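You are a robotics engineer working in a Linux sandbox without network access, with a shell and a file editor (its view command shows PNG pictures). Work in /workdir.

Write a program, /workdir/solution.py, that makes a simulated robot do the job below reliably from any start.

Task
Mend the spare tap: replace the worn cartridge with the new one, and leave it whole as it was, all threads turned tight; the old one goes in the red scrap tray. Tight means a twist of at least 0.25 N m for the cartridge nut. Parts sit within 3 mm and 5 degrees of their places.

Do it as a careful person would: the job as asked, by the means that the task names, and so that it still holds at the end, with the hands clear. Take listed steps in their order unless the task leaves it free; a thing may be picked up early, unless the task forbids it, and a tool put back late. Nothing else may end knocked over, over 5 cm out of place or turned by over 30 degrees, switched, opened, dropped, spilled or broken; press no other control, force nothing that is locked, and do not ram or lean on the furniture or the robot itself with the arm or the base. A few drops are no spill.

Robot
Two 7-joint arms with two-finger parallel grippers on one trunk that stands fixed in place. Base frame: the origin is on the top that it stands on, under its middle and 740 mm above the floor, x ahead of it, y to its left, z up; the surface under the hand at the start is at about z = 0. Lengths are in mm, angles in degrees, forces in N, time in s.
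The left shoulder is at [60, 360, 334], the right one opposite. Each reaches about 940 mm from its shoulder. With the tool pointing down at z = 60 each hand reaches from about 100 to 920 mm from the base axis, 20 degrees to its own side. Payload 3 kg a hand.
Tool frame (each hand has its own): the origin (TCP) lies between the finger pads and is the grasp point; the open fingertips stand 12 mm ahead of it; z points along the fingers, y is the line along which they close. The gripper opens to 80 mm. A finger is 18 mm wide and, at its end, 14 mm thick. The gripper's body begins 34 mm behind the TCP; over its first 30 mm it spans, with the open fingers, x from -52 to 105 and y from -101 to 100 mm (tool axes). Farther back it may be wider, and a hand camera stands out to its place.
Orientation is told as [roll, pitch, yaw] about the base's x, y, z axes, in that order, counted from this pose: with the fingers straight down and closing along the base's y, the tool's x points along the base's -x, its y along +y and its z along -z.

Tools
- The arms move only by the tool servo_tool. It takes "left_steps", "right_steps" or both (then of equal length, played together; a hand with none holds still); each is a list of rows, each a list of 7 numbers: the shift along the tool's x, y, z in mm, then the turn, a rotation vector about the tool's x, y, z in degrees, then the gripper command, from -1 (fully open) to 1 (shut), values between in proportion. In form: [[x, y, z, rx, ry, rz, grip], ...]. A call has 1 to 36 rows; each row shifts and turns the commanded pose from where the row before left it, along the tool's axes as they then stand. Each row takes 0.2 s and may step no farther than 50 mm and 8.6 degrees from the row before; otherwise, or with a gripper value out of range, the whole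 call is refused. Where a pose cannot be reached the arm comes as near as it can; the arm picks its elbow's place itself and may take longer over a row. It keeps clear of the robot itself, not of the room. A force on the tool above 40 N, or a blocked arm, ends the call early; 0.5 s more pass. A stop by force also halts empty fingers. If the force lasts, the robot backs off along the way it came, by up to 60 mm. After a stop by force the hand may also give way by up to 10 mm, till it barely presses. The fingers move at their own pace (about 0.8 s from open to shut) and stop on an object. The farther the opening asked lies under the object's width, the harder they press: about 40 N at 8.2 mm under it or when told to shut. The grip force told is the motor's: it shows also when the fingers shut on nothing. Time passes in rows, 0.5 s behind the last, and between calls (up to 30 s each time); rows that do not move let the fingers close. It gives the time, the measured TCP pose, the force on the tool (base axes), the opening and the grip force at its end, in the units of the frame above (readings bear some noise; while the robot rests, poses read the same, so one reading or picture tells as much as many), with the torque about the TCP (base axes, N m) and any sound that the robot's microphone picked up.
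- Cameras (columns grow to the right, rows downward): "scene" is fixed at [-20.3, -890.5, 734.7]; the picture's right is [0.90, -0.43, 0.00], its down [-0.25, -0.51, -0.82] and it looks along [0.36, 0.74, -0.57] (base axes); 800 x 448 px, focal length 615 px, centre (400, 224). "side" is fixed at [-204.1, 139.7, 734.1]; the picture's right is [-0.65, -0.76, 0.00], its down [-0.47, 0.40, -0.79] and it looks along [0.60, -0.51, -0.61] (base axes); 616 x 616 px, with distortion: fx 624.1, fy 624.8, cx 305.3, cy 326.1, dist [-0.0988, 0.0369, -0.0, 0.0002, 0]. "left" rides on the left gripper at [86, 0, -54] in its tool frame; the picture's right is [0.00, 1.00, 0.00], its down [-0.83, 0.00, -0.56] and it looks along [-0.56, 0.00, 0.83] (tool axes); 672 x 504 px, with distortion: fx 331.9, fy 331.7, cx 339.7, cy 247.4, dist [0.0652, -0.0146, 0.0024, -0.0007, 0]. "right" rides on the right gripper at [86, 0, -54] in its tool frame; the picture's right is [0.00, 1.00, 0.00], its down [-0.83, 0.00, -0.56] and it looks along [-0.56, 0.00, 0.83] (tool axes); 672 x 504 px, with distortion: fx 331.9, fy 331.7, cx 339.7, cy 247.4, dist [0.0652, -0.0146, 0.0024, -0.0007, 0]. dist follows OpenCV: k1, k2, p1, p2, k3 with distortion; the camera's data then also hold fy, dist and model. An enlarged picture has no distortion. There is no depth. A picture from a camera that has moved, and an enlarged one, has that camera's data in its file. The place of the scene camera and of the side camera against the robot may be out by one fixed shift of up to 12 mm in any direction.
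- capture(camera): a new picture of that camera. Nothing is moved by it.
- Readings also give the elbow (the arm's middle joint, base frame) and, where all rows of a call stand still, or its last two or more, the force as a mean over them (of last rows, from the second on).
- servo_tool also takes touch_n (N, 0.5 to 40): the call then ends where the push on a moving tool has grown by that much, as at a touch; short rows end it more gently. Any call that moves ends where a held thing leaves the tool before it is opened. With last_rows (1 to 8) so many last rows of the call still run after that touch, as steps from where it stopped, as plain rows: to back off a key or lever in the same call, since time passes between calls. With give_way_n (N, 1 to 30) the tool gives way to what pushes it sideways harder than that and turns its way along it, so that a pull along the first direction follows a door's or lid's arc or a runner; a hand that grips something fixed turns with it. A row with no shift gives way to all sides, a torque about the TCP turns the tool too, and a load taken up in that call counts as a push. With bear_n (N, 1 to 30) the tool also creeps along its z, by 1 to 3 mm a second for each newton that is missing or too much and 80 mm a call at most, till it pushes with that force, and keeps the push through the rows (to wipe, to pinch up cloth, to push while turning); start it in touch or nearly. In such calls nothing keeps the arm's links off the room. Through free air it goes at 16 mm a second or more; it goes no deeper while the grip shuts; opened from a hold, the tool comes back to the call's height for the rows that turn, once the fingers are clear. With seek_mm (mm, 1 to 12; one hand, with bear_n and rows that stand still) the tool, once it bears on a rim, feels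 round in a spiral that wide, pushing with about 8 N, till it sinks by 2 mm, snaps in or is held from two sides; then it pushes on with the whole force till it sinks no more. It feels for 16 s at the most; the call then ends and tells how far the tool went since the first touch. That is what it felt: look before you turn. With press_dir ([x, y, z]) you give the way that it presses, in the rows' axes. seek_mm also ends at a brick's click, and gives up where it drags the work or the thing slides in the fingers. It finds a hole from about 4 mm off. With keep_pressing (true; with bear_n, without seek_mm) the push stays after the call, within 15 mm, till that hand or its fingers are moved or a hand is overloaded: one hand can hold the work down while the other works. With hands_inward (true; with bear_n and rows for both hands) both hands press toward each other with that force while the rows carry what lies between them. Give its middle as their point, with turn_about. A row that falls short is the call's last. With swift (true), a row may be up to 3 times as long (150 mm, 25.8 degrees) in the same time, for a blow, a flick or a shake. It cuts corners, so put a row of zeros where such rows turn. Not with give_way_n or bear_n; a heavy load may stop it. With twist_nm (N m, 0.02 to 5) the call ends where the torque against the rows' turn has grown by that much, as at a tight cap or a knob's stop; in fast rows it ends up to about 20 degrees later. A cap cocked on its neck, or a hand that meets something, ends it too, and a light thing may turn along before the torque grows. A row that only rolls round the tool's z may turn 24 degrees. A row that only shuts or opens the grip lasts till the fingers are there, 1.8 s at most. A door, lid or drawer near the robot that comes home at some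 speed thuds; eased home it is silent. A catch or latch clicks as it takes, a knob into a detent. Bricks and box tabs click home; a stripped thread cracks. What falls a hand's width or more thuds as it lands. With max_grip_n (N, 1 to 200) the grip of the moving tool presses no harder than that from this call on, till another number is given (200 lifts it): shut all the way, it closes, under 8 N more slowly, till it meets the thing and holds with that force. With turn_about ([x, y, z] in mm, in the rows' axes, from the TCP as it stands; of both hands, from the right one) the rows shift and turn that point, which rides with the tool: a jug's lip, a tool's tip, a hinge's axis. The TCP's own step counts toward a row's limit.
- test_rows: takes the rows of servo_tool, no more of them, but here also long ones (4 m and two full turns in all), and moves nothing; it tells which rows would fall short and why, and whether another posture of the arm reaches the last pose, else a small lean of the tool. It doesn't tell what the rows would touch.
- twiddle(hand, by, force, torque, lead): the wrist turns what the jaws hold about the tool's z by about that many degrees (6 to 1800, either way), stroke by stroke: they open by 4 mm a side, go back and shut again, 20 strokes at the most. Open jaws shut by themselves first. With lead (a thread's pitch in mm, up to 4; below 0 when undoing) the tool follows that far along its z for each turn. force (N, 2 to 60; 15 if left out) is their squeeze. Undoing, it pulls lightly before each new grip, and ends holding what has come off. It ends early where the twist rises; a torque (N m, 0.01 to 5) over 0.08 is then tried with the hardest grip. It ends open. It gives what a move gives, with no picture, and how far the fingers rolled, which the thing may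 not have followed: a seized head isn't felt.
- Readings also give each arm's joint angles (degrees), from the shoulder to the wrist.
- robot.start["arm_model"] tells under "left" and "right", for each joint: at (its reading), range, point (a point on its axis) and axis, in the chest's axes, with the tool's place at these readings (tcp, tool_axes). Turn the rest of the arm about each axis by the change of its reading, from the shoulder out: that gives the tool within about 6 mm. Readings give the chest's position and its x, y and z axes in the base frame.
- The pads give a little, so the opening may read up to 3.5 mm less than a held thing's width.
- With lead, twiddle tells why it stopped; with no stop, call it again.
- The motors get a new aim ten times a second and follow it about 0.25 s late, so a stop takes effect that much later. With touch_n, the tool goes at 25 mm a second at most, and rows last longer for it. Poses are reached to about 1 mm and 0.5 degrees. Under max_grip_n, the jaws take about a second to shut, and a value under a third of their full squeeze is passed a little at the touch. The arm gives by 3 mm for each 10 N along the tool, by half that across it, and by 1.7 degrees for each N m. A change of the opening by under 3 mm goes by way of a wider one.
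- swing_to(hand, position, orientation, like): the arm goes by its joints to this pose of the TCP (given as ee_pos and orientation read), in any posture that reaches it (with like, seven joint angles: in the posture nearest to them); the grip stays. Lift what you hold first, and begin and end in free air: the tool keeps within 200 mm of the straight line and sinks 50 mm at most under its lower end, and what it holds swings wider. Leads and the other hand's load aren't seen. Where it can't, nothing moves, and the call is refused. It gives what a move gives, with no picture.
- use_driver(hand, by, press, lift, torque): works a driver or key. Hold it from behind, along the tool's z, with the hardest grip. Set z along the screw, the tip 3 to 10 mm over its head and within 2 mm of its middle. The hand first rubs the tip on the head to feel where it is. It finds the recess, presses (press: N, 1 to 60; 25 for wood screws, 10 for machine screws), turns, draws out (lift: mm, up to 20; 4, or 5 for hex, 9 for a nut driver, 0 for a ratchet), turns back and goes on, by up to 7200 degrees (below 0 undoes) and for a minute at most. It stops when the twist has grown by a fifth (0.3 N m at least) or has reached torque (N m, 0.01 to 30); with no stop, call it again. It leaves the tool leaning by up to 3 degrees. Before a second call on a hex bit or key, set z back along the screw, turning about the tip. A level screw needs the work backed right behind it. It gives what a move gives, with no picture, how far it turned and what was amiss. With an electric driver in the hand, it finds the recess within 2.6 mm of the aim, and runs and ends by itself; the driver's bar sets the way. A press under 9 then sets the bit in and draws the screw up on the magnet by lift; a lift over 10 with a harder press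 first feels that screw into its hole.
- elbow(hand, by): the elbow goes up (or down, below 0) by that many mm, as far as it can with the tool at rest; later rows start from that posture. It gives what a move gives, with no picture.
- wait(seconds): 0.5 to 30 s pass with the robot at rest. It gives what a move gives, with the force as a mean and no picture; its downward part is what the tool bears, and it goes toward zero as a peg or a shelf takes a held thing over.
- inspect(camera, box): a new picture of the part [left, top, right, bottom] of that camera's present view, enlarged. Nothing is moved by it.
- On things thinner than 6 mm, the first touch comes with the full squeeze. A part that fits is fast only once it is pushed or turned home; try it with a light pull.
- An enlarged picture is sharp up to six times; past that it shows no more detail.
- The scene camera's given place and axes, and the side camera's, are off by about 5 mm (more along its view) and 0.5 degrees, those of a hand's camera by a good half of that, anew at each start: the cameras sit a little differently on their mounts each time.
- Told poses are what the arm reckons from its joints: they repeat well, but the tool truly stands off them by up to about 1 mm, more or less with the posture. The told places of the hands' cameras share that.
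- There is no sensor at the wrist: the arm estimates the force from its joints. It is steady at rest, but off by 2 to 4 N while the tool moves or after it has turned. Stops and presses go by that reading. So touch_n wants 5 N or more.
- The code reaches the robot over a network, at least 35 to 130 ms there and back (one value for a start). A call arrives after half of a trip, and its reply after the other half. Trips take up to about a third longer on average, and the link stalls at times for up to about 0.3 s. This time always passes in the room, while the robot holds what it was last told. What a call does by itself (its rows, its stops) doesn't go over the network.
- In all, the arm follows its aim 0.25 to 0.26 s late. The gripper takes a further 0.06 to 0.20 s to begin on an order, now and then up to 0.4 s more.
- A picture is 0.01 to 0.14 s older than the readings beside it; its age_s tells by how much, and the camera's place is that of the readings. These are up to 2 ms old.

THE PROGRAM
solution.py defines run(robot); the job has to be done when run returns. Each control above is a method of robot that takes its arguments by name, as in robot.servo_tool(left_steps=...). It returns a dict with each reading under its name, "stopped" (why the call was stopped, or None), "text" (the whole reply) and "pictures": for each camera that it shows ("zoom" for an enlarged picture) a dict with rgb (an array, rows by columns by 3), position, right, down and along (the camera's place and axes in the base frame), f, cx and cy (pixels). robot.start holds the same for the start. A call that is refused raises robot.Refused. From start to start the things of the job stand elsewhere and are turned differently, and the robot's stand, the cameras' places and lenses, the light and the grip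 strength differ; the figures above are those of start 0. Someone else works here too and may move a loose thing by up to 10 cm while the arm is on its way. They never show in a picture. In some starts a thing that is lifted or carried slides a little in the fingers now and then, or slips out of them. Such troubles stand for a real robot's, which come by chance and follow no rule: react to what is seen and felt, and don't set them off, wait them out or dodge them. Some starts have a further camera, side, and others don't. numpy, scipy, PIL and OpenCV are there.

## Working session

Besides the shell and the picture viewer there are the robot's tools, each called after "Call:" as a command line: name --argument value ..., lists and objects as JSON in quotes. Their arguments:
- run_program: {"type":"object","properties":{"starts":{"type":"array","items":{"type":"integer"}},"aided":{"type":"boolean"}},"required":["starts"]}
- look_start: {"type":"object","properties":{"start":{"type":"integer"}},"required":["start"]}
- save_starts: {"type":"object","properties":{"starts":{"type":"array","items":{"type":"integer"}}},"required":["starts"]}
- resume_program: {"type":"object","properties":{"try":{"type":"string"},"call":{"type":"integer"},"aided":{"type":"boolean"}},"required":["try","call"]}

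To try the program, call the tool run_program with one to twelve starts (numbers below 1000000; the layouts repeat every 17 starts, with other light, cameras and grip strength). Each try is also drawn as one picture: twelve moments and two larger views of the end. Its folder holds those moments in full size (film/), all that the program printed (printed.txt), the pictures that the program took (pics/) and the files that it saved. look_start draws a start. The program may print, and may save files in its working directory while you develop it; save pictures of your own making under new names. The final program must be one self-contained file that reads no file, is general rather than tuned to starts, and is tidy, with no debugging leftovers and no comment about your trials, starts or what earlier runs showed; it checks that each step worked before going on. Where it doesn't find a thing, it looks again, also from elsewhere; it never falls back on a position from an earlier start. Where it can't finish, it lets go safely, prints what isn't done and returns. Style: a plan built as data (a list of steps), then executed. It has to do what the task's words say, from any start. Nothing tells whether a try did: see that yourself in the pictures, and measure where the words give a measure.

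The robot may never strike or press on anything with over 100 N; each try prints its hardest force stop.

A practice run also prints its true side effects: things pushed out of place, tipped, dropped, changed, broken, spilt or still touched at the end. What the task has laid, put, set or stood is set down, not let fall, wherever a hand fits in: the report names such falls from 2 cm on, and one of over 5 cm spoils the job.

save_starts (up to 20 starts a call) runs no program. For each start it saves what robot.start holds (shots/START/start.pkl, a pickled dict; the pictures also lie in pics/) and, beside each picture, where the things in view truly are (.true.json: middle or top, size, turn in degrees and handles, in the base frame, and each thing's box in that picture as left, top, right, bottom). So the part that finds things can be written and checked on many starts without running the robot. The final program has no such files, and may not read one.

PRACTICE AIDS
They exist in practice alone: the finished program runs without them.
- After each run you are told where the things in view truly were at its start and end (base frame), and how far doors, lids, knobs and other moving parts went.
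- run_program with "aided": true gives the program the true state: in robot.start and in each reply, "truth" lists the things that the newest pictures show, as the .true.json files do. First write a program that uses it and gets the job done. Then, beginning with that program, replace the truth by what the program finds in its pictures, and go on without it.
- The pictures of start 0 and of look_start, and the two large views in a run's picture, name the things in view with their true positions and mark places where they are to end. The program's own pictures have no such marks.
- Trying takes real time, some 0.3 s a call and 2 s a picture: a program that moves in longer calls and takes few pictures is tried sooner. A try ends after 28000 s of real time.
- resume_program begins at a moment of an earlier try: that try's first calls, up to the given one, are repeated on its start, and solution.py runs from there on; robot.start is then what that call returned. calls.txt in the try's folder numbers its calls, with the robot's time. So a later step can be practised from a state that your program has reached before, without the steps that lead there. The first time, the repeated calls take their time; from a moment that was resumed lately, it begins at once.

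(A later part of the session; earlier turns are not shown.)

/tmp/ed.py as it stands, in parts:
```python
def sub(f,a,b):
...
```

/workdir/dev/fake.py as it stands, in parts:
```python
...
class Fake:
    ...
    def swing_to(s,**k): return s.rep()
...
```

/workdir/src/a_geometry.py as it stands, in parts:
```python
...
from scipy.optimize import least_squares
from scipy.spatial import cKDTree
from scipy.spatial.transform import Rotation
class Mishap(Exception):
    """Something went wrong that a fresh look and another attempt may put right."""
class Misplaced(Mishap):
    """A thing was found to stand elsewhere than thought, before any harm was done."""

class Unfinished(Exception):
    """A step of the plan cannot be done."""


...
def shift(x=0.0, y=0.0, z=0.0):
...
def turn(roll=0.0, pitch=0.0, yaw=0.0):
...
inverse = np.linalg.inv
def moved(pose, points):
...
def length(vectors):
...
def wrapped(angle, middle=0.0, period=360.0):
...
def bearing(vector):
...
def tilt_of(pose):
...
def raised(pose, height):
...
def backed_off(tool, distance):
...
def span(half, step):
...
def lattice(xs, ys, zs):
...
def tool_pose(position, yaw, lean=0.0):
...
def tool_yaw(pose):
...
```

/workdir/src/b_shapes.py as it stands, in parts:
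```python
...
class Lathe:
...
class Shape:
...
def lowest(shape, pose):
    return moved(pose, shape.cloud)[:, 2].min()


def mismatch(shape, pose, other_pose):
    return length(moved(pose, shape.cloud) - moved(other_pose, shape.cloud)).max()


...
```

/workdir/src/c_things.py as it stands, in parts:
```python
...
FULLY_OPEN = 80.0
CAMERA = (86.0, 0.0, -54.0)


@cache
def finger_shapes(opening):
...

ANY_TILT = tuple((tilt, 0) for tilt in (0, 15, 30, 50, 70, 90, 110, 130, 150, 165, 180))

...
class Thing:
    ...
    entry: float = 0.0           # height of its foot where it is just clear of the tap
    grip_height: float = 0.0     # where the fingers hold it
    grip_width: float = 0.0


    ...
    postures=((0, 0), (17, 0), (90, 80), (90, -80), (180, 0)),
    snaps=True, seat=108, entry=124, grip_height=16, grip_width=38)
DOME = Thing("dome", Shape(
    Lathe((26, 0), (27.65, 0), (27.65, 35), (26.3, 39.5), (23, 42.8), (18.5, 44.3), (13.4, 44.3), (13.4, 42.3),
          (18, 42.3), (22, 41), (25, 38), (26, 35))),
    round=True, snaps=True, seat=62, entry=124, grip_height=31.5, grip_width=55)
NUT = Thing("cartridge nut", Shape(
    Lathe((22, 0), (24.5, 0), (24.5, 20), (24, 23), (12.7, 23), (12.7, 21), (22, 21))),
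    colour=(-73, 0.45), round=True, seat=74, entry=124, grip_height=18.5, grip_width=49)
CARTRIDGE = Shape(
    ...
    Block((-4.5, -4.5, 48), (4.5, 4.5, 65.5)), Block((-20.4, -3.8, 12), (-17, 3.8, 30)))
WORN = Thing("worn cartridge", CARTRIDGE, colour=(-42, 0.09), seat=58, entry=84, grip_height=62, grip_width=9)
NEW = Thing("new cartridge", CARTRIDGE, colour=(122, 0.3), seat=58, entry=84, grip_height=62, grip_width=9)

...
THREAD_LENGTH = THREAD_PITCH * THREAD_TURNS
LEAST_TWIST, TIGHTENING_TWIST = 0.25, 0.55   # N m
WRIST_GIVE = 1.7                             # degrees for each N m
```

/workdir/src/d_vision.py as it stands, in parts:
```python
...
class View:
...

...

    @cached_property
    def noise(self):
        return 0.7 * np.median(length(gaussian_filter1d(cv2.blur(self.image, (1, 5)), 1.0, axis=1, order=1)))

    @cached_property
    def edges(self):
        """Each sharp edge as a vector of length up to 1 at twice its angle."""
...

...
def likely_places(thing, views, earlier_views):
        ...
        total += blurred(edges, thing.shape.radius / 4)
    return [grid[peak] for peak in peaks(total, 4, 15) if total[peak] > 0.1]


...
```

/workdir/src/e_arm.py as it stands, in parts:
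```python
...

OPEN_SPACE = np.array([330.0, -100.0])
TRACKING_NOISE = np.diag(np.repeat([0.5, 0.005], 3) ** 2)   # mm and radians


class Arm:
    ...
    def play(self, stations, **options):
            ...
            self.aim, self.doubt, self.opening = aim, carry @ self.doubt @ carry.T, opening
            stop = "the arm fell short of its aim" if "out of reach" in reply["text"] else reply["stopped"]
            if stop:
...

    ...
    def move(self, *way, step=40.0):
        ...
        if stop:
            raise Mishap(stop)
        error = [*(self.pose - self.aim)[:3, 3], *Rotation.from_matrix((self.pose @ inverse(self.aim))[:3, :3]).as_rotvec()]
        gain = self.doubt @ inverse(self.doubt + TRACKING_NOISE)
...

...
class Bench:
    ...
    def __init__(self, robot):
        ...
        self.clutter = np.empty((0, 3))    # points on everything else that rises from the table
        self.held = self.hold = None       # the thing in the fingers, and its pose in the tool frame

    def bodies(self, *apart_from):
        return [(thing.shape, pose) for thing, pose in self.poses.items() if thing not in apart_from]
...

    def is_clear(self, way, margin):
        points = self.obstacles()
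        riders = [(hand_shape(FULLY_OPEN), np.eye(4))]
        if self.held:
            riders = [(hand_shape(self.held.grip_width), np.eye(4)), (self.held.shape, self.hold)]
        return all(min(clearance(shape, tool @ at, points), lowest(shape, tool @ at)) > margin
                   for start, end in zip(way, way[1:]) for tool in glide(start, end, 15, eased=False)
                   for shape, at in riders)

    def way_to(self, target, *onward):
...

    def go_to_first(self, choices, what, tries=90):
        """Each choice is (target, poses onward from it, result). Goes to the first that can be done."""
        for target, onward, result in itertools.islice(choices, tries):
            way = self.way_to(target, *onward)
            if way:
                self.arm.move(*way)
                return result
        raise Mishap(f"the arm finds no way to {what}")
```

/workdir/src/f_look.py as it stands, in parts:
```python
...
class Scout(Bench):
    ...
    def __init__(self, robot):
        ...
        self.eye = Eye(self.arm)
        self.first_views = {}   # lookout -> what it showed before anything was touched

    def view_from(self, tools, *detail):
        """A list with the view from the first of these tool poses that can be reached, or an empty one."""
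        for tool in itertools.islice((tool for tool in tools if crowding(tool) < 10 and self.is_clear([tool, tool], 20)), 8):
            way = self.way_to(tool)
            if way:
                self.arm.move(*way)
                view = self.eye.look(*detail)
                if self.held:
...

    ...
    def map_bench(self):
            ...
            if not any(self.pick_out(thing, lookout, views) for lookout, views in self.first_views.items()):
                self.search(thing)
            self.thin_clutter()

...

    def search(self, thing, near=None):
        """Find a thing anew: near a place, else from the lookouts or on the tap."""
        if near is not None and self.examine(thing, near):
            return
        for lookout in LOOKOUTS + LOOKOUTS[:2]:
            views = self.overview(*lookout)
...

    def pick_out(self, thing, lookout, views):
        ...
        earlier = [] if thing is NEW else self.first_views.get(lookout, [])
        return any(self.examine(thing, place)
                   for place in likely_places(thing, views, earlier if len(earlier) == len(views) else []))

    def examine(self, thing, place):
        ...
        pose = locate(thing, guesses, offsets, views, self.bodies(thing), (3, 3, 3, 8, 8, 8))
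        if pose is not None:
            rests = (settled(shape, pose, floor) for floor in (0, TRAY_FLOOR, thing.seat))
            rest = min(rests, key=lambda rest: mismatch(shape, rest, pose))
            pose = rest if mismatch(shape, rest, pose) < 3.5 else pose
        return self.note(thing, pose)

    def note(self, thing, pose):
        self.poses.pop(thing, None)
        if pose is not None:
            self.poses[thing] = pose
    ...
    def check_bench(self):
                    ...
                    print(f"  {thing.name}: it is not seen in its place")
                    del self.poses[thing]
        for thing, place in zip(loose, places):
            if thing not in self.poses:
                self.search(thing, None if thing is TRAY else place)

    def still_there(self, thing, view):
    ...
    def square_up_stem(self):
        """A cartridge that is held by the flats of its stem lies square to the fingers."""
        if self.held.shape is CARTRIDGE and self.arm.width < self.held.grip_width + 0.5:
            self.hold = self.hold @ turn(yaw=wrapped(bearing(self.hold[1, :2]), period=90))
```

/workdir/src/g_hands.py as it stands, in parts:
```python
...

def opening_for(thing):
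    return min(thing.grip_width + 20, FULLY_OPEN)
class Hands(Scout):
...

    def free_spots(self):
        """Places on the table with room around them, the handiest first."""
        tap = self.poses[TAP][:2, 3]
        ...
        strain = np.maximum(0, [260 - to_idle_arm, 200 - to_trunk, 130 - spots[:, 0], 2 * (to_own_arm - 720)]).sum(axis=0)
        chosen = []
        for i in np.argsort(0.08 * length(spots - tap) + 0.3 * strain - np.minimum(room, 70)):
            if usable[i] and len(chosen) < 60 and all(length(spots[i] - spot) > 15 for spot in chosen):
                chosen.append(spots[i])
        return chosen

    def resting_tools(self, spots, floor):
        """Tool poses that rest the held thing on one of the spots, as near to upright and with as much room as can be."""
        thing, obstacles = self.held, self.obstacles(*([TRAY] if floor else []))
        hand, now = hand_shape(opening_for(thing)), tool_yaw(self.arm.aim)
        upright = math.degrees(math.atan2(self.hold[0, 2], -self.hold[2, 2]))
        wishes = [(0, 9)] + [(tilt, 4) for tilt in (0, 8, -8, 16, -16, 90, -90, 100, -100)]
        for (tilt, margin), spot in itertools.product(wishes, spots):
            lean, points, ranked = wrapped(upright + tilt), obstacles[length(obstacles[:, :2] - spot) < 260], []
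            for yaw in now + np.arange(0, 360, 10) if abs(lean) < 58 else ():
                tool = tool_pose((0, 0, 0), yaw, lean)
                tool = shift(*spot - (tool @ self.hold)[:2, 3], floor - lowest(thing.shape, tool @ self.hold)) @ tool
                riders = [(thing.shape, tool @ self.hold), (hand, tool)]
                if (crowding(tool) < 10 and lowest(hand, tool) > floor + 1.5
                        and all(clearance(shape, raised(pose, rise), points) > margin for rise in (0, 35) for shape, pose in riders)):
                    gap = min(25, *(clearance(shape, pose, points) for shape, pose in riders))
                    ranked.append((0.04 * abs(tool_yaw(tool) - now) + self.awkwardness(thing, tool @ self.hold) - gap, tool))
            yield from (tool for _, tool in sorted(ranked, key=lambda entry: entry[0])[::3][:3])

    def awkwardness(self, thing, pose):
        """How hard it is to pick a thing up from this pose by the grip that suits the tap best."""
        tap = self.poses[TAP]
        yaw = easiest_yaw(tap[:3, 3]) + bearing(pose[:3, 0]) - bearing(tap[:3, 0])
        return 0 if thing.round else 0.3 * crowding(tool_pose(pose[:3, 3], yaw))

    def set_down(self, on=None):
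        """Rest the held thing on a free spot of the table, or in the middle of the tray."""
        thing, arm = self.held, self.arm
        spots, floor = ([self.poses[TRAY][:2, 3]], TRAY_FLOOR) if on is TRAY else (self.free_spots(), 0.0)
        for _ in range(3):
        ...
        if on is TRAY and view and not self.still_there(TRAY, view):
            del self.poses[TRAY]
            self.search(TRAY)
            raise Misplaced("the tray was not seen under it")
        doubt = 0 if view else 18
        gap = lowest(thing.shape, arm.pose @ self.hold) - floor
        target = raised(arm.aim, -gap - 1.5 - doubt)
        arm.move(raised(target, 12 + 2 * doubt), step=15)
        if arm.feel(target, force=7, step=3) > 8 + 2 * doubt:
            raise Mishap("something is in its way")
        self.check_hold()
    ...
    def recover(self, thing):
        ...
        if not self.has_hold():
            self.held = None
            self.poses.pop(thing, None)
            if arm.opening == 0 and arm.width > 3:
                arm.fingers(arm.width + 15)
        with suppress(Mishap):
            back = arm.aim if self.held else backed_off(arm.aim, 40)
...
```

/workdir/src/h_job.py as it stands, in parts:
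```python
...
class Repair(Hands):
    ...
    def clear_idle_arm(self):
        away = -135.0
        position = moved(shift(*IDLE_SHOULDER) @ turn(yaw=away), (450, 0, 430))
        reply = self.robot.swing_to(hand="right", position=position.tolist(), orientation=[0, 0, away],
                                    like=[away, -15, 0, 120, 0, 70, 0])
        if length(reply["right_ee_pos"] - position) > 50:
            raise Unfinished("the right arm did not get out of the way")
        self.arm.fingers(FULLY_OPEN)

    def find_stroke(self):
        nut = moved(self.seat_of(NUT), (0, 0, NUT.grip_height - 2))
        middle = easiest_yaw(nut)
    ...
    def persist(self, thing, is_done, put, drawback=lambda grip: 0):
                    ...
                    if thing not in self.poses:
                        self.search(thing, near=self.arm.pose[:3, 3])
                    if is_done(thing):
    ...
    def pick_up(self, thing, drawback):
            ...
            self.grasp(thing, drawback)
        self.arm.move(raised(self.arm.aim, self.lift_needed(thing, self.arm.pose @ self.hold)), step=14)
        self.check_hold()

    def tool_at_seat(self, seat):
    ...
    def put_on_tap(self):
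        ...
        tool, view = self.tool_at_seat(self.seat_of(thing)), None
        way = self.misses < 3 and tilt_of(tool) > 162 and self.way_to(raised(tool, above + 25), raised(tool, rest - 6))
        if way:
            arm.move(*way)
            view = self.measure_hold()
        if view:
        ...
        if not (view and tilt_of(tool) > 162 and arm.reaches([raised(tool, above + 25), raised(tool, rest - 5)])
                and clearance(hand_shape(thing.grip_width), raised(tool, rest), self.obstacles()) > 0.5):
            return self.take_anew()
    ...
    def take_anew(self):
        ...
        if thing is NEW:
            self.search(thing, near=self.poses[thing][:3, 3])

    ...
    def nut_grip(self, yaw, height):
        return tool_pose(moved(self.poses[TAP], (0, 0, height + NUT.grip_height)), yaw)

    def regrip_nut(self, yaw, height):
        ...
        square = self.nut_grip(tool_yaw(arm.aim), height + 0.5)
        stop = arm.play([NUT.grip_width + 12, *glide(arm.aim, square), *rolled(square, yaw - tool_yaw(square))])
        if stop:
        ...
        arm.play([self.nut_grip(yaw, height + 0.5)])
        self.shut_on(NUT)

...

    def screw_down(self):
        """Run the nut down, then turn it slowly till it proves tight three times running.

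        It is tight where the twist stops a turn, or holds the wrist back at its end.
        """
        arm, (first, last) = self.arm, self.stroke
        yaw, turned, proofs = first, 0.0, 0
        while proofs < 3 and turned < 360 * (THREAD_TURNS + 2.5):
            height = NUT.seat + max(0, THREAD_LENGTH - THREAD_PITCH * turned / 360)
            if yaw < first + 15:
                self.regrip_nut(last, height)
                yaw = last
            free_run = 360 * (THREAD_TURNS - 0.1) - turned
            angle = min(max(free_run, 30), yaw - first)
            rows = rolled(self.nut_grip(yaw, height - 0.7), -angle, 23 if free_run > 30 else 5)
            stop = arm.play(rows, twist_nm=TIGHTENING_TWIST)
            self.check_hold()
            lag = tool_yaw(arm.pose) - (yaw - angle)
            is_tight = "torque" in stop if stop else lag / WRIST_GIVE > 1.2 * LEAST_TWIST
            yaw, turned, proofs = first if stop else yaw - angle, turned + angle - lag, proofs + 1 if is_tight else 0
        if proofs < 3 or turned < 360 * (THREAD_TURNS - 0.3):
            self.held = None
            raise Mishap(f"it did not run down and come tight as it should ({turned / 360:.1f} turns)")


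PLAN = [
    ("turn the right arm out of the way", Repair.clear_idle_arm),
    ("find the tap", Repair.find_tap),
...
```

View /workdir/dev/m20.png

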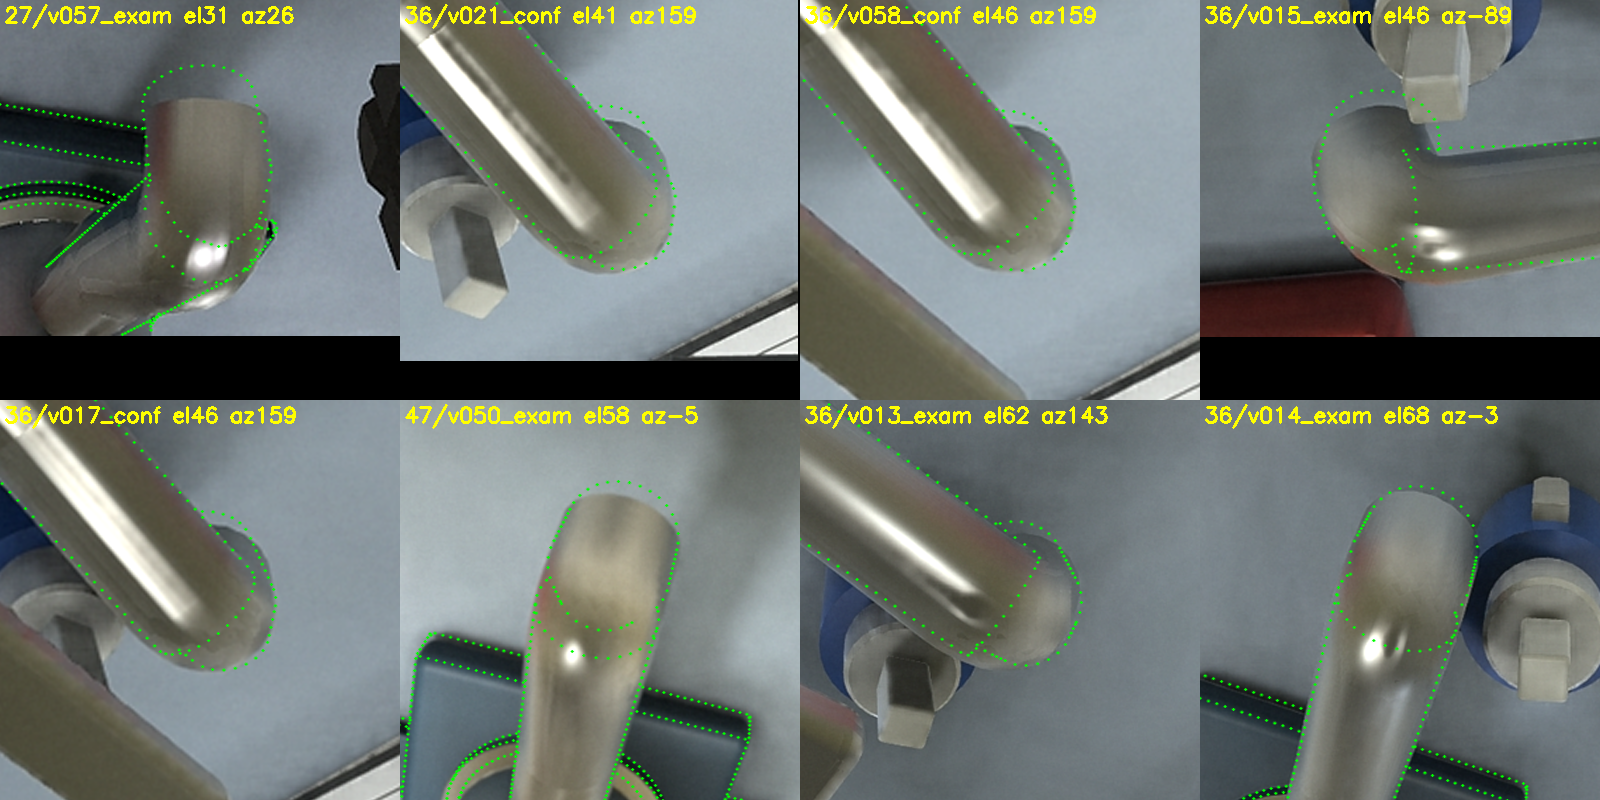

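```bash
cd /workdir && cp -r src src_024 && python3 - <<'E'
exec(open('/workdir/dev/ed.py').read())
sub('a_geometry.py','from scipy.spatial import cKDTree','from scipy.spatial import ConvexHull, cKDTree')
sub('a_geometry.py','''class Unfinished(Exception):''','''class OutOfReach(Mishap):
    """The arm stopped at one of its own limits."""


class Unfinished(Exception):''')
sub('b_shapes.py','''    @cached_property
    def middle(self):''','''    @cached_property
    def hull(self):
        return self.cloud[ConvexHull(self.cloud).vertices]

    @cached_property
    def middle(self):''')
sub('b_shapes.py','return moved(pose, shape.cloud)[:, 2].min()','return moved(pose, shape.hull)[:, 2].min()')
sub('b_shapes.py','length(moved(pose, shape.cloud) - moved(other_pose, shape.cloud))','length(moved(pose, shape.hull) - moved(other_pose, shape.hull))')

sub('c_things.py','''CAMERA = (86.0, 0.0, -54.0)
''','''CAMERA = (86.0, 0.0, -54.0)
MOST_SLANT = 58.0
WRIST = Shape(Lathe((0, -75), (45, -75), (60, -40), (60, 40), (45, 75), (0, 75), at=shift(88, 0, -210) @ turn(roll=90)))
''')
sub('c_things.py','''ANY_TILT = tuple''','''def hand_and_wrist(tool, opening):
    """Their shapes and poses; the wrist stands out toward its own shoulder."""
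    side = bearing(moved(inverse(tool), (*OWN_SHOULDER, tool[2, 3])))
    return [(hand_shape(opening), tool), (WRIST, tool @ turn(yaw=side))]


class Handhold(NamedTuple):
    point: tuple        # where the TCP goes, in the thing's frame
    width: float
    spacing: int = 15   # degrees between the directions in which the fingers can shut on it

    @property
    def opening(self):
        return min(self.width + 20, FULLY_OPEN)


ANY_TILT = tuple''')
sub('c_things.py','''    grip_height: float = 0.0     # where the fingers hold it
    grip_width: float = 0.0
''','''    handholds: tuple = ()        # it is put on the tap by the first
''')
sub('c_things.py','snaps=True, seat=108, entry=124, grip_height=16, grip_width=38)','''snaps=True, seat=108, entry=124,
    handholds=(Handhold((0, 0, 16), 38), Handhold((50, 0, 19), 13, spacing=180), Handhold((0, 0, -3), 38)))''')
sub('c_things.py','seat=62, entry=124, grip_height=31.5, grip_width=55)','''seat=62, entry=124,
    handholds=(Handhold((0, 0, 31.5), 55), Handhold((0, 0, 10), 55)))
NUT_RIM = Handhold((0, 0, 18.5), 49)''')
sub('c_things.py','seat=74, entry=124, grip_height=18.5, grip_width=49)','seat=74, entry=124, handholds=(NUT_RIM, Handhold((0, 0, -2), 49)))')
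sub('c_things.py','''WORN = Thing("worn cartridge", CARTRIDGE, colour=(-42, 0.09), seat=58, entry=84, grip_height=62, grip_width=9)
NEW = Thing("new cartridge", CARTRIDGE, colour=(122, 0.3), seat=58, entry=84, grip_height=62, grip_width=9)''',
'''STEM, COLLAR = Handhold((0, 0, 62), 9, spacing=90), Handhold((0, 0, 52), 24)
WORN = Thing("worn cartridge", CARTRIDGE, colour=(-42, 0.09), seat=58, entry=84, handholds=(STEM, COLLAR))
NEW = Thing("new cartridge", CARTRIDGE, colour=(122, 0.3), seat=58, entry=84, handholds=(STEM, COLLAR))''')
sub('c_things.py','''LEAST_TWIST, TIGHTENING_TWIST = 0.25, 0.55   # N m
WRIST_GIVE = 1.7                             # degrees for each N m''','''LEAST_TWIST, PROVING_TWIST, MOST_TWIST = 0.25, 0.4, 1.3   # N m
WRIST_GIVE = 1.7                                          # degrees for each N m''')

sub('d_vision.py','peaks(total, 4, 15)','peaks(total, 10, 15)')

sub('e_arm.py','''OPEN_SPACE = np.array([330.0, -100.0])
''','''OPEN_SPACE = np.array([330.0, -100.0])
FELL_SHORT = "the arm fell short of its aim"
''')
sub('e_arm.py','stop = "the arm fell short of its aim" if','stop = FELL_SHORT if')
sub('e_arm.py','''            raise Mishap(stop)
        error''','''            raise (OutOfReach if stop == FELL_SHORT else Mishap)(stop)
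        error''')
sub('e_arm.py','''# the thing in the fingers, and its pose in the tool frame
''','''# the thing in the fingers, and its pose in the tool frame
        self.handhold = None               # the one that the fingers last shut on
''')
sub('e_arm.py','''    def is_clear(self, way, margin):
        points = self.obstacles()
        riders = [(hand_shape(FULLY_OPEN), np.eye(4))]
        if self.held:
            riders = [(hand_shape(self.held.grip_width), np.eye(4)), (self.held.shape, self.hold)]
        return all(min(clearance(shape, tool @ at, points), lowest(shape, tool @ at)) > margin
                   for start, end in zip(way, way[1:]) for tool in glide(start, end, 15, eased=False)
                   for shape, at in riders)
''','''    def riders(self, tool):
        """Shapes and poses of all that goes with the hand to this pose."""
        if self.held:
            return [(self.held.shape, tool @ self.hold), *hand_and_wrist(tool, self.handhold.width)]
        return hand_and_wrist(tool, FULLY_OPEN)

    def is_clear(self, way, margin):
        points = self.obstacles()
        return all(min(clearance(shape, pose, points), lowest(shape, pose)) > margin
                   for start, end in zip(way, way[1:]) for tool in glide(start, end, 15, eased=False)
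                   for shape, pose in self.riders(tool))
''')
sub('e_arm.py','''    def go_to_first(self, choices, what, tries=90):
        """Each choice is (target, poses onward from it, result). Goes to the first that can be done."""
        for target, onward, result in itertools.islice(choices, tries):
            way = self.way_to(target, *onward)
            if way:
                self.arm.move(*way)
                return result
''','''    def go_to(self, target, *onward):
        """Whether the hand could be taken to the target, with the poses onward from it in reach."""
        for _ in range(2):
            way = self.way_to(target, *onward)
            if way is None:
                break
            with suppress(OutOfReach):
                self.arm.move(*way)
                return True
        return False

    def go_to_first(self, choices, what, tries=90):
        """Each choice is (target, poses onward from it, result). Goes to the first that can be done."""
        for target, onward, result in itertools.islice(choices, tries):
            if self.go_to(target, *onward):
                return result
''')

sub('f_look.py','''what it showed before anything was touched
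''','''what it showed before anything was touched
        self.last_places = {}   # thing -> where its middle was when it was lost from sight
''')
sub('f_look.py','''            way = self.way_to(tool)
            if way:
                self.arm.move(*way)
''','''            if self.go_to(tool):
''')
sub('f_look.py','''    def search(self, thing, near=None):
        """Find a thing anew: near a place, else from the lookouts or on the tap."""
        if near is not None and self.examine(thing, near):
            return
''','''    def search(self, thing):
        """Find a thing anew: near its last place, else from the lookouts or on the tap."""
        self.forget(thing)
        if thing is not TRAY and thing in self.last_places and self.examine(thing, self.last_places[thing]):
            return
''')
sub('f_look.py','''        return any(self.examine(thing, place)
                   for place in likely_places(thing, views, earlier if len(earlier) == len(views) else []))
''','''        places = likely_places(thing, views, earlier if len(earlier) == len(views) else [])
        return any(self.examine(thing, place) for place in itertools.islice(filter(self.is_in_the_open, places), 4))

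    def is_in_the_open(self, place):
        """Whether a place is off the robot, with no tall clutter between it and the tap."""
        line = np.linspace(self.poses[TAP][:2, 3], place[:2], 40)
        tall = self.clutter[self.clutter[:, 2] > 70, :2]
        return (np.sum(length(line[:, None] - tall).min(axis=0) < 15) < 5
                and length(place[:2]) > 60 and length(place[:2] - IDLE_SHOULDER) > 85)
''')
sub('f_look.py','''        if pose is not None:
            rests = (settled(shape, pose, floor) for floor in (0, TRAY_FLOOR, thing.seat))
            rest = min(rests, key=lambda rest: mismatch(shape, rest, pose))
            pose = rest if mismatch(shape, rest, pose) < 3.5 else pose
        return self.note(thing, pose)

    def note(self, thing, pose):
        self.poses.pop(thing, None)
''','''        if pose is None or (self.on_tap(pose) and pose[2, 3] < thing.seat - 3):
            return False
        rests = (settled(shape, pose, floor) for floor in (0, TRAY_FLOOR, thing.seat))
        rest = min(rests, key=lambda rest: mismatch(shape, rest, pose))
        return self.note(thing, rest if mismatch(shape, rest, pose) < 3.5 else pose)

    def forget(self, thing):
        if thing in self.poses:
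            self.last_places[thing] = moved(self.poses.pop(thing), thing.shape.middle)

    def note(self, thing, pose):
        self.forget(thing)
''')
sub('f_look.py','''                    del self.poses[thing]
        for thing, place in zip(loose, places):
            if thing not in self.poses:
                self.search(thing, None if thing is TRAY else place)
''','''                    self.forget(thing)
        for thing in loose:
            if thing not in self.poses:
                self.search(thing)
''')
sub('f_look.py','if self.held.shape is CARTRIDGE and self.arm.width < self.held.grip_width + 0.5:','if self.handhold is STEM and self.arm.width < STEM.width + 0.5:')

s=open('src/g_hands.py').read()
a=s.index('def opening_for'); b=s.index('    def free_spots')
s=s[:a]+'''def resting_height(shape, hold, tool):
    """How high the TCP is over a floor when the held thing, or else the hand, comes down to it."""
    return tool[2, 3] - min(lowest(shape, tool @ hold), lowest(hand_shape(FULLY_OPEN), tool) - 2)


def resting_leans(shape, hold):
    """(cost, lean of the hand) for setting down a thing so held, the best first: upright, and with no fall."""
    upright = math.degrees(math.atan2(hold[0, 2], -hold[2, 2]))
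    ranked = []
    for lean in span(MOST_SLANT - 2, 4) + wrapped(upright, period=4):
        tool = tool_pose((0, 0, 0), 0, lean)
        fall = resting_height(shape, hold, tool) + lowest(shape, tool @ hold)
        if fall < 15:
            ranked.append((abs(lean - upright) + 2 * fall, lean))
    return sorted(ranked) or [(180.0, 0.0)]


def grips_on(thing, pose):
    """(cost, tool pose in the thing's frame, handhold) for each way to take a thing from above.

    A toppled thing is best taken near its middle, and so that it can be set down more upright.
    """
    toppled = tilt_of(pose) > 45
    for rank, handhold in enumerate(thing.handholds):
        level = bearing(pose[2]) if handhold.spacing < 90 and abs(pose[2, 2]) < 0.99 else 0
        for yaw, lean in itertools.product(range(0, 360, handhold.spacing), range(-180, 180, 4 if toppled else 15)):
            grip = tool_pose(handhold.point, level + yaw, lean)
            tool = pose @ grip
            slant = 180 - tilt_of(tool)
            if slant > MOST_SLANT + 0.5 or abs(tool[2, 1]) > 0.3 or lowest(hand_shape(handhold.opening), tool) < 1.5:
                continue
            cost = abs(lean) + 60 * rank
            if toppled:
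                overhang = length(moved(inverse(grip), thing.shape.middle)[::2])
                cost = 2 * resting_leans(thing.shape, inverse(grip))[0][0] + 3 * overhang
            yield cost + 0.3 * slant + 50 * abs(tool[2, 1]), grip, handhold


class Hands(Scout):
    """Picks things up and puts them down without touching anything else."""

    def __init__(self, robot):
        super().__init__(robot)
        self.failed_tools = []   # poses in which the hand has tried in vain to take hold

    def grips(self, thing, drawback):
        """(grip, handhold) where the hand has room, the best first; `drawback` is the caller's own cost of a grip."""
        pose, points, ranked = self.poses[thing], self.obstacles(thing), []
        for cost, grip, handhold in grips_on(thing, pose):
            tool = pose @ grip
            failures = sum(mismatch(hand_shape(FULLY_OPEN), tool, failed) < 45 for failed in self.failed_tools)
            swing = abs(tool_yaw(tool) - tool_yaw(self.arm.aim))
            ranked.append((cost + drawback(grip) + 1.5 * crowding(tool) + 40 * failures + 0.04 * swing, grip, handhold))
        ranked.sort(key=lambda entry: entry[0])
        for first in range(0, len(ranked), 40):
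            batch = []
            for cost, grip, handhold in ranked[first:first + 40]:
                gap = min(clearance(shape, at, points) for back in (0, 20, 45)
                          for shape, at in hand_and_wrist(backed_off(pose @ grip, back), handhold.opening))
                own_gap = min(clearance(hand_shape(opening), grip, thing.shape.cloud)
                              for opening in (handhold.opening, handhold.width + 5))
                if gap > 1.5 and own_gap > 1 and lowest(*hand_and_wrist(pose @ grip, handhold.opening)[1]) > 10:
                    batch.append((cost + 1.2 * max(0, 12 - gap), grip, handhold))
            yield from (entry[1:] for entry in sorted(batch, key=lambda entry: entry[0]))

    def lift_needed(self, thing, pose):
        return max(thing.entry + 18 - lowest(thing.shape, pose), 10) if self.on_tap(pose) else 30

    def grasp(self, thing, drawback):
        """Look at the thing from just above, then shut the fingers on it."""
        arm, pose = self.arm, self.poses[thing]
        rise = self.lift_needed(thing, pose)
        choices = ((backed_off(pose @ grip, HOVER), [pose @ grip, raised(pose @ grip, rise)], (grip, handhold))
                   for grip, handhold in self.grips(thing, drawback))
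        grip, handhold = self.go_to_first(choices, "it")
        self.confirm(thing)
        if mismatch(thing.shape, pose, self.poses[thing]) > 5:
            raise Misplaced("it has shifted")
        tool = self.poses[thing] @ grip
        if handhold.spacing < 90 and tilt_of(pose) < 5:
            tool[:3, :3] = (pose @ grip)[:3, :3]
        self.failed_tools.append(tool)
        arm.fingers(handhold.opening)
        arm.move(backed_off(tool, 50), step=20)
        if arm.feel(tool, force=9) > 3:
            raise Mishap("the fingers met something on the way to it")
        self.shut_on(thing, handhold)
        self.failed_tools.clear()

    def shut_on(self, thing, handhold):
        self.handhold = handhold
        self.arm.fingers(0)
        if not -4 < self.arm.width - handhold.width < 4.5:
            raise Mishap("the fingers did not shut on it")
        hold = inverse(self.arm.pose) @ self.poses.pop(thing)
        self.held, self.hold = thing, shift(y=-moved(hold, handhold.point)[1]) @ hold
        self.square_up_stem()

    def lift(self):
        """Lift the held thing clear; if something overhangs it, draw it out from under that first."""
        start = self.arm.aim
        way = []
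        if not self.on_tap(start @ self.hold):
            asides = (shift(*step) @ start for step in sorted(lattice(span(40, 20), span(40, 20), [4]), key=length))
            aside = next((aside for aside in asides if self.is_clear([start, aside, raised(aside, 70)], 1.5)), start)
            way = [aside] if length((aside - start)[:2, 3]) > 1 else []
        self.arm.move(*way, raised([start, *way][-1], self.lift_needed(self.held, start @ self.hold)), step=14)
        self.check_hold()

    def has_hold(self):
        return self.held is not None and self.arm.width > 0.6 * self.handhold.width

    def check_hold(self):
        if not self.has_hold():
            raise Mishap("it slipped out")

    def let_go(self, floor):
        """Open the fingers, back away from what they held, and see that it stays."""
        thing, self.held = self.held, None
        self.poses[thing] = settled(thing.shape, self.arm.pose @ self.hold, floor)
        self.arm.fingers(self.handhold.opening)
        self.arm.move(backed_off(self.arm.aim, HOVER), step=25)
        self.arm.fingers(FULLY_OPEN)
        self.confirm(thing)

'''+s[b:]
a=s.index('    def resting_tools'); b=s.index('    def awkwardness')
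s=s[:a]+'''    def resting_tools(self, spots, floor):
        """Tool poses that rest the held thing on one of the spots, as near to upright and with as much room as can be."""
        leans = [lean for _, lean in resting_leans(self.held.shape, self.hold)[:9]]
        for lean, margin in [(leans[0], 9)] + [(lean, 4) for lean in leans]:
            for first in range(0, len(spots), 6):
                ranked = [(spot_cost + cost, tool) for spot_cost, spot in spots[first:first + 6]
                          for cost, tool in self.resting_yaws((*spot, floor), lean, margin)[::3][:3]]
                yield from (tool for _, tool in sorted(ranked, key=lambda entry: entry[0]))

    def resting_yaws(self, spot, lean, margin):
        """(cost, tool pose) for the yaws at which there is room to rest the held thing on this spot, the best first."""
        thing, now, ranked = self.held, tool_yaw(self.arm.aim), []
        points = self.obstacles(*([TRAY] if spot[2] else []))
        points = points[length(points - spot) < 380]
        foot = thing.shape.middle * (0, 0, 1)
        for yaw in now + np.arange(0, 360, 10):
            tool = tool_pose((0, 0, 0), yaw, lean)
            tool = shift(*spot) @ shift(*-moved(tool @ self.hold, foot)[:2], resting_height(thing.shape, self.hold, tool)) @ tool
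            riders = [(thing.shape, tool @ self.hold), *hand_and_wrist(tool, self.handhold.opening)]
            if (crowding(tool) < 10 and lowest(*riders[-1]) > 10
                    and all(clearance(shape, raised(pose, rise), points) > margin for rise in (0, 35) for shape, pose in riders)):
                gap = min(25, *(clearance(shape, pose, points) for shape, pose in riders))
                ranked.append((0.1 * abs(tool_yaw(tool) - now) + self.awkwardness(thing, tool @ self.hold) - gap, tool))
        return sorted(ranked, key=lambda entry: entry[0])

'''+s[b:]
open('src/g_hands.py','w').write(s)
sub('g_hands.py','"""Places on the table with room around them, the handiest first."""','"""(cost, place) for places on the table with room around them, the handiest first."""')
sub('g_hands.py','''        chosen = []
        for i in np.argsort(0.08 * length(spots - tap) + 0.3 * strain - np.minimum(room, 70)):
            if usable[i] and len(chosen) < 60 and all(length(spots[i] - spot) > 15 for spot in chosen):
                chosen.append(spots[i])
''','''        costs, chosen = 0.08 * length(spots - tap) + 0.3 * strain - np.minimum(room, 70), []
        for i in np.argsort(costs):
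            if usable[i] and len(chosen) < 60 and all(length(spots[i] - spot) > 15 for _, spot in chosen):
                chosen.append((costs[i], spots[i]))
''')
sub('g_hands.py','([self.poses[TRAY][:2, 3]], TRAY_FLOOR)','([(0, self.poses[TRAY][:2, 3])], TRAY_FLOOR)')
sub('g_hands.py','''            del self.poses[TRAY]
''','')
sub('g_hands.py','''        gap = lowest(thing.shape, arm.pose @ self.hold) - floor
''','''        gap = arm.pose[2, 3] - resting_height(thing.shape, self.hold, arm.pose) - floor
''')
sub('g_hands.py','''            raise Mishap("something is in its way")''','''            if on is not TRAY:
                self.clutter = np.vstack([self.clutter, (*arm.pose[:2, 3], 10)])
            raise Mishap("something is in its way")''')
sub('g_hands.py','''            self.held = None
            self.poses.pop(thing, None)
            if arm.opening == 0 and arm.width > 3:
                arm.fingers(arm.width + 15)
''','''            if self.held:
                self.poses[self.held], self.held = arm.pose @ self.hold, None
            self.forget(thing)
            if arm.opening == 0:
                arm.fingers(max(arm.width + 15, self.handhold.opening))
''')

sub('h_job.py','''        position = moved(shift(*IDLE_SHOULDER) @ turn(yaw=away), (450, 0, 430))
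        reply = self.robot.swing_to(hand="right", position=position.tolist(), orientation=[0, 0, away],
                                    like=[away, -15, 0, 120, 0, 70, 0])
        if length(reply["right_ee_pos"] - position) > 50:
            raise Unfinished("the right arm did not get out of the way")
''','''        for reach, posture in ((450, [away, -15, 0, 120, 0, 70, 0]), (660, [away, 22, 0, 75, 0, 80, 0])):
            position = moved(shift(*IDLE_SHOULDER) @ turn(yaw=away), (reach, 0, 430))
            reply = self.robot.swing_to(hand="right", position=position.tolist(), orientation=[0, 0, away], like=posture)
            if length(reply["right_ee_pos"] - position) > 50:
                raise Unfinished("the right arm did not get out of the way")
''')
sub('h_job.py','nut = moved(self.seat_of(NUT), (0, 0, NUT.grip_height - 2))','nut = moved(raised(self.seat_of(NUT), -2), NUT_RIM.point)')
sub('h_job.py','self.search(thing, near=self.arm.pose[:3, 3])','self.search(thing)')
sub('h_job.py','''        self.arm.move(raised(self.arm.aim, self.lift_needed(thing, self.arm.pose @ self.hold)), step=14)
        self.check_hold()
''','''        self.lift()
''')
sub('h_job.py','''        way = self.misses < 3 and tilt_of(tool) > 162 and self.way_to(raised(tool, above + 25), raised(tool, rest - 6))
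        if way:
            arm.move(*way)
''','''        if (self.misses < 3 and self.handhold is thing.handholds[0] and tilt_of(tool) > 162
                and self.go_to(raised(tool, above + 25), raised(tool, rest - 6))):
''')
sub('h_job.py','hand_shape(thing.grip_width)','hand_shape(self.handhold.width)')
sub('h_job.py','self.search(thing, near=self.poses[thing][:3, 3])','self.search(thing)')
sub('h_job.py','moved(self.poses[TAP], (0, 0, height + NUT.grip_height))','moved(raised(self.poses[TAP], height), NUT_RIM.point)')
sub('h_job.py','NUT.grip_width + 12','NUT_RIM.width + 12')
s=open('src/h_job.py').read().replace('self.shut_on(NUT)','self.shut_on(NUT, NUT_RIM)')
a=s.index('    def screw_down'); b=s.index('PLAN = [')
s=s[:a]+'''    def screw_down(self):
        """Run the nut down, and turn on slowly past the end of its thread, the pads slipping on it.

        It must then prove tight three times: the twist stops a turn, or holds the wrist back at its end.
        """
        arm, (first, last) = self.arm, self.stroke
        yaw, turns, proofs = first, 0.0, 0
        while proofs < 3:
            if turns > THREAD_TURNS + 2.5:
                self.let_go(NUT.seat)
                raise Mishap("it does not come tight")
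            height = NUT.seat + max(0, THREAD_LENGTH - THREAD_PITCH * turns)
            if yaw < first + 15:
                self.regrip_nut(last, height)
                yaw = last
            free_run, proving = 360 * (THREAD_TURNS - 0.1 - turns), turns > THREAD_TURNS + 0.15
            angle = min(max(free_run, 30), yaw - first)
            rows = rolled(self.nut_grip(yaw, height - 0.7), -angle, 23 if free_run > 30 else 5)
            stop = arm.play(rows, twist_nm=PROVING_TWIST if proving else MOST_TWIST)
            self.check_hold()
            lag = tool_yaw(arm.pose) - (yaw - angle)
            is_tight = "torque" in stop if stop else lag / WRIST_GIVE > 1.2 * LEAST_TWIST
            proofs = proofs + 1 if proving and is_tight else max(proofs - 1, 0)
            yaw, turns = first if stop else yaw - angle, turns + max(angle - lag, 10) / 360


'''+s[b:]
open('src/h_job.py','w').write(s)
E
dev/build.sh; grep -n "grip_width\|grip_height\|opening_for" solution.py; python3 -m pyflakes solution.py 2>/dev/null | head; cat dev/t16.py
```

```text
1633 solution.py
import glob,pickle,sys,types,time
src=''.join(open(f).read() for f in sorted(glob.glob('/workdir/src/[a-h]_*.py')))
exec(compile(src,'src','exec'))
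np.set_printoptions(precision=0,suppress=True,linewidth=180)
T={t.name:t for t in (TAP,TRAY,LEVER,DOME,NUT,WORN,NEW)}
def bench(r):
    p=pickle.load(open(sorted(glob.glob(r+'/v*confirm_lever*'))[0],'rb'))
    h=Repair.__new__(Repair); h.poses={T[k]:v for k,v in p['poses'].items()}; h.clutter=np.load(r+'/clutter.npy'); h.held=None; h.thin_clutter()
    h.arm=types.SimpleNamespace(aim=p['tool'],reaches=lambda w:True); return h,p
if __name__=='__main__':
  for r in sorted(glob.glob('/workdir/runs/'+sys.argv[1])):
    h,p=bench(r); out=[]; t0=time.time()
    for t in (LEVER,DOME,NUT,WORN):
        P=h.poses.pop(t); h.held=t; h.hold=inverse(tool_pose(moved(P,(0,0,t.grip_height)),tool_yaw(p['tool'])))@P
        sp,fl=(h.free_spots(),0.) if t is not WORN else ([h.poses[TRAY][:2,3]],4.)
        tool=next(h.resting_tools(sp,fl),None)
        if tool is None: out.append(t.name+' NONE'); break
        out.append('%s gap %d'%(tool_coordinates(tool)[[0,1,4,5]],clearance(hand_shape(opening_for(t)),tool,h.obstacles()))); h.poses[t]=tool@h.hold
    else:
      h.held=None
      for t in (NEW,NUT,DOME,LEVER):
        g=next(h.grips(t,lambda g:0),None); out.append('NOGRIP' if g is None else 'l%d'%(180-tilt_of(g)+.1))
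        P=h.poses.pop(t); h.held,h.hold=t,inverse(g); out.append('r' if next(h.resting_tools(h.free_spots(),0.),None) is not None else 'NOREST'); h.held=None; h.poses[t]=h.seat_of(t)
    print(r[-7:],*out,'%.0fs'%(time.time()-t0),flush=True)
```

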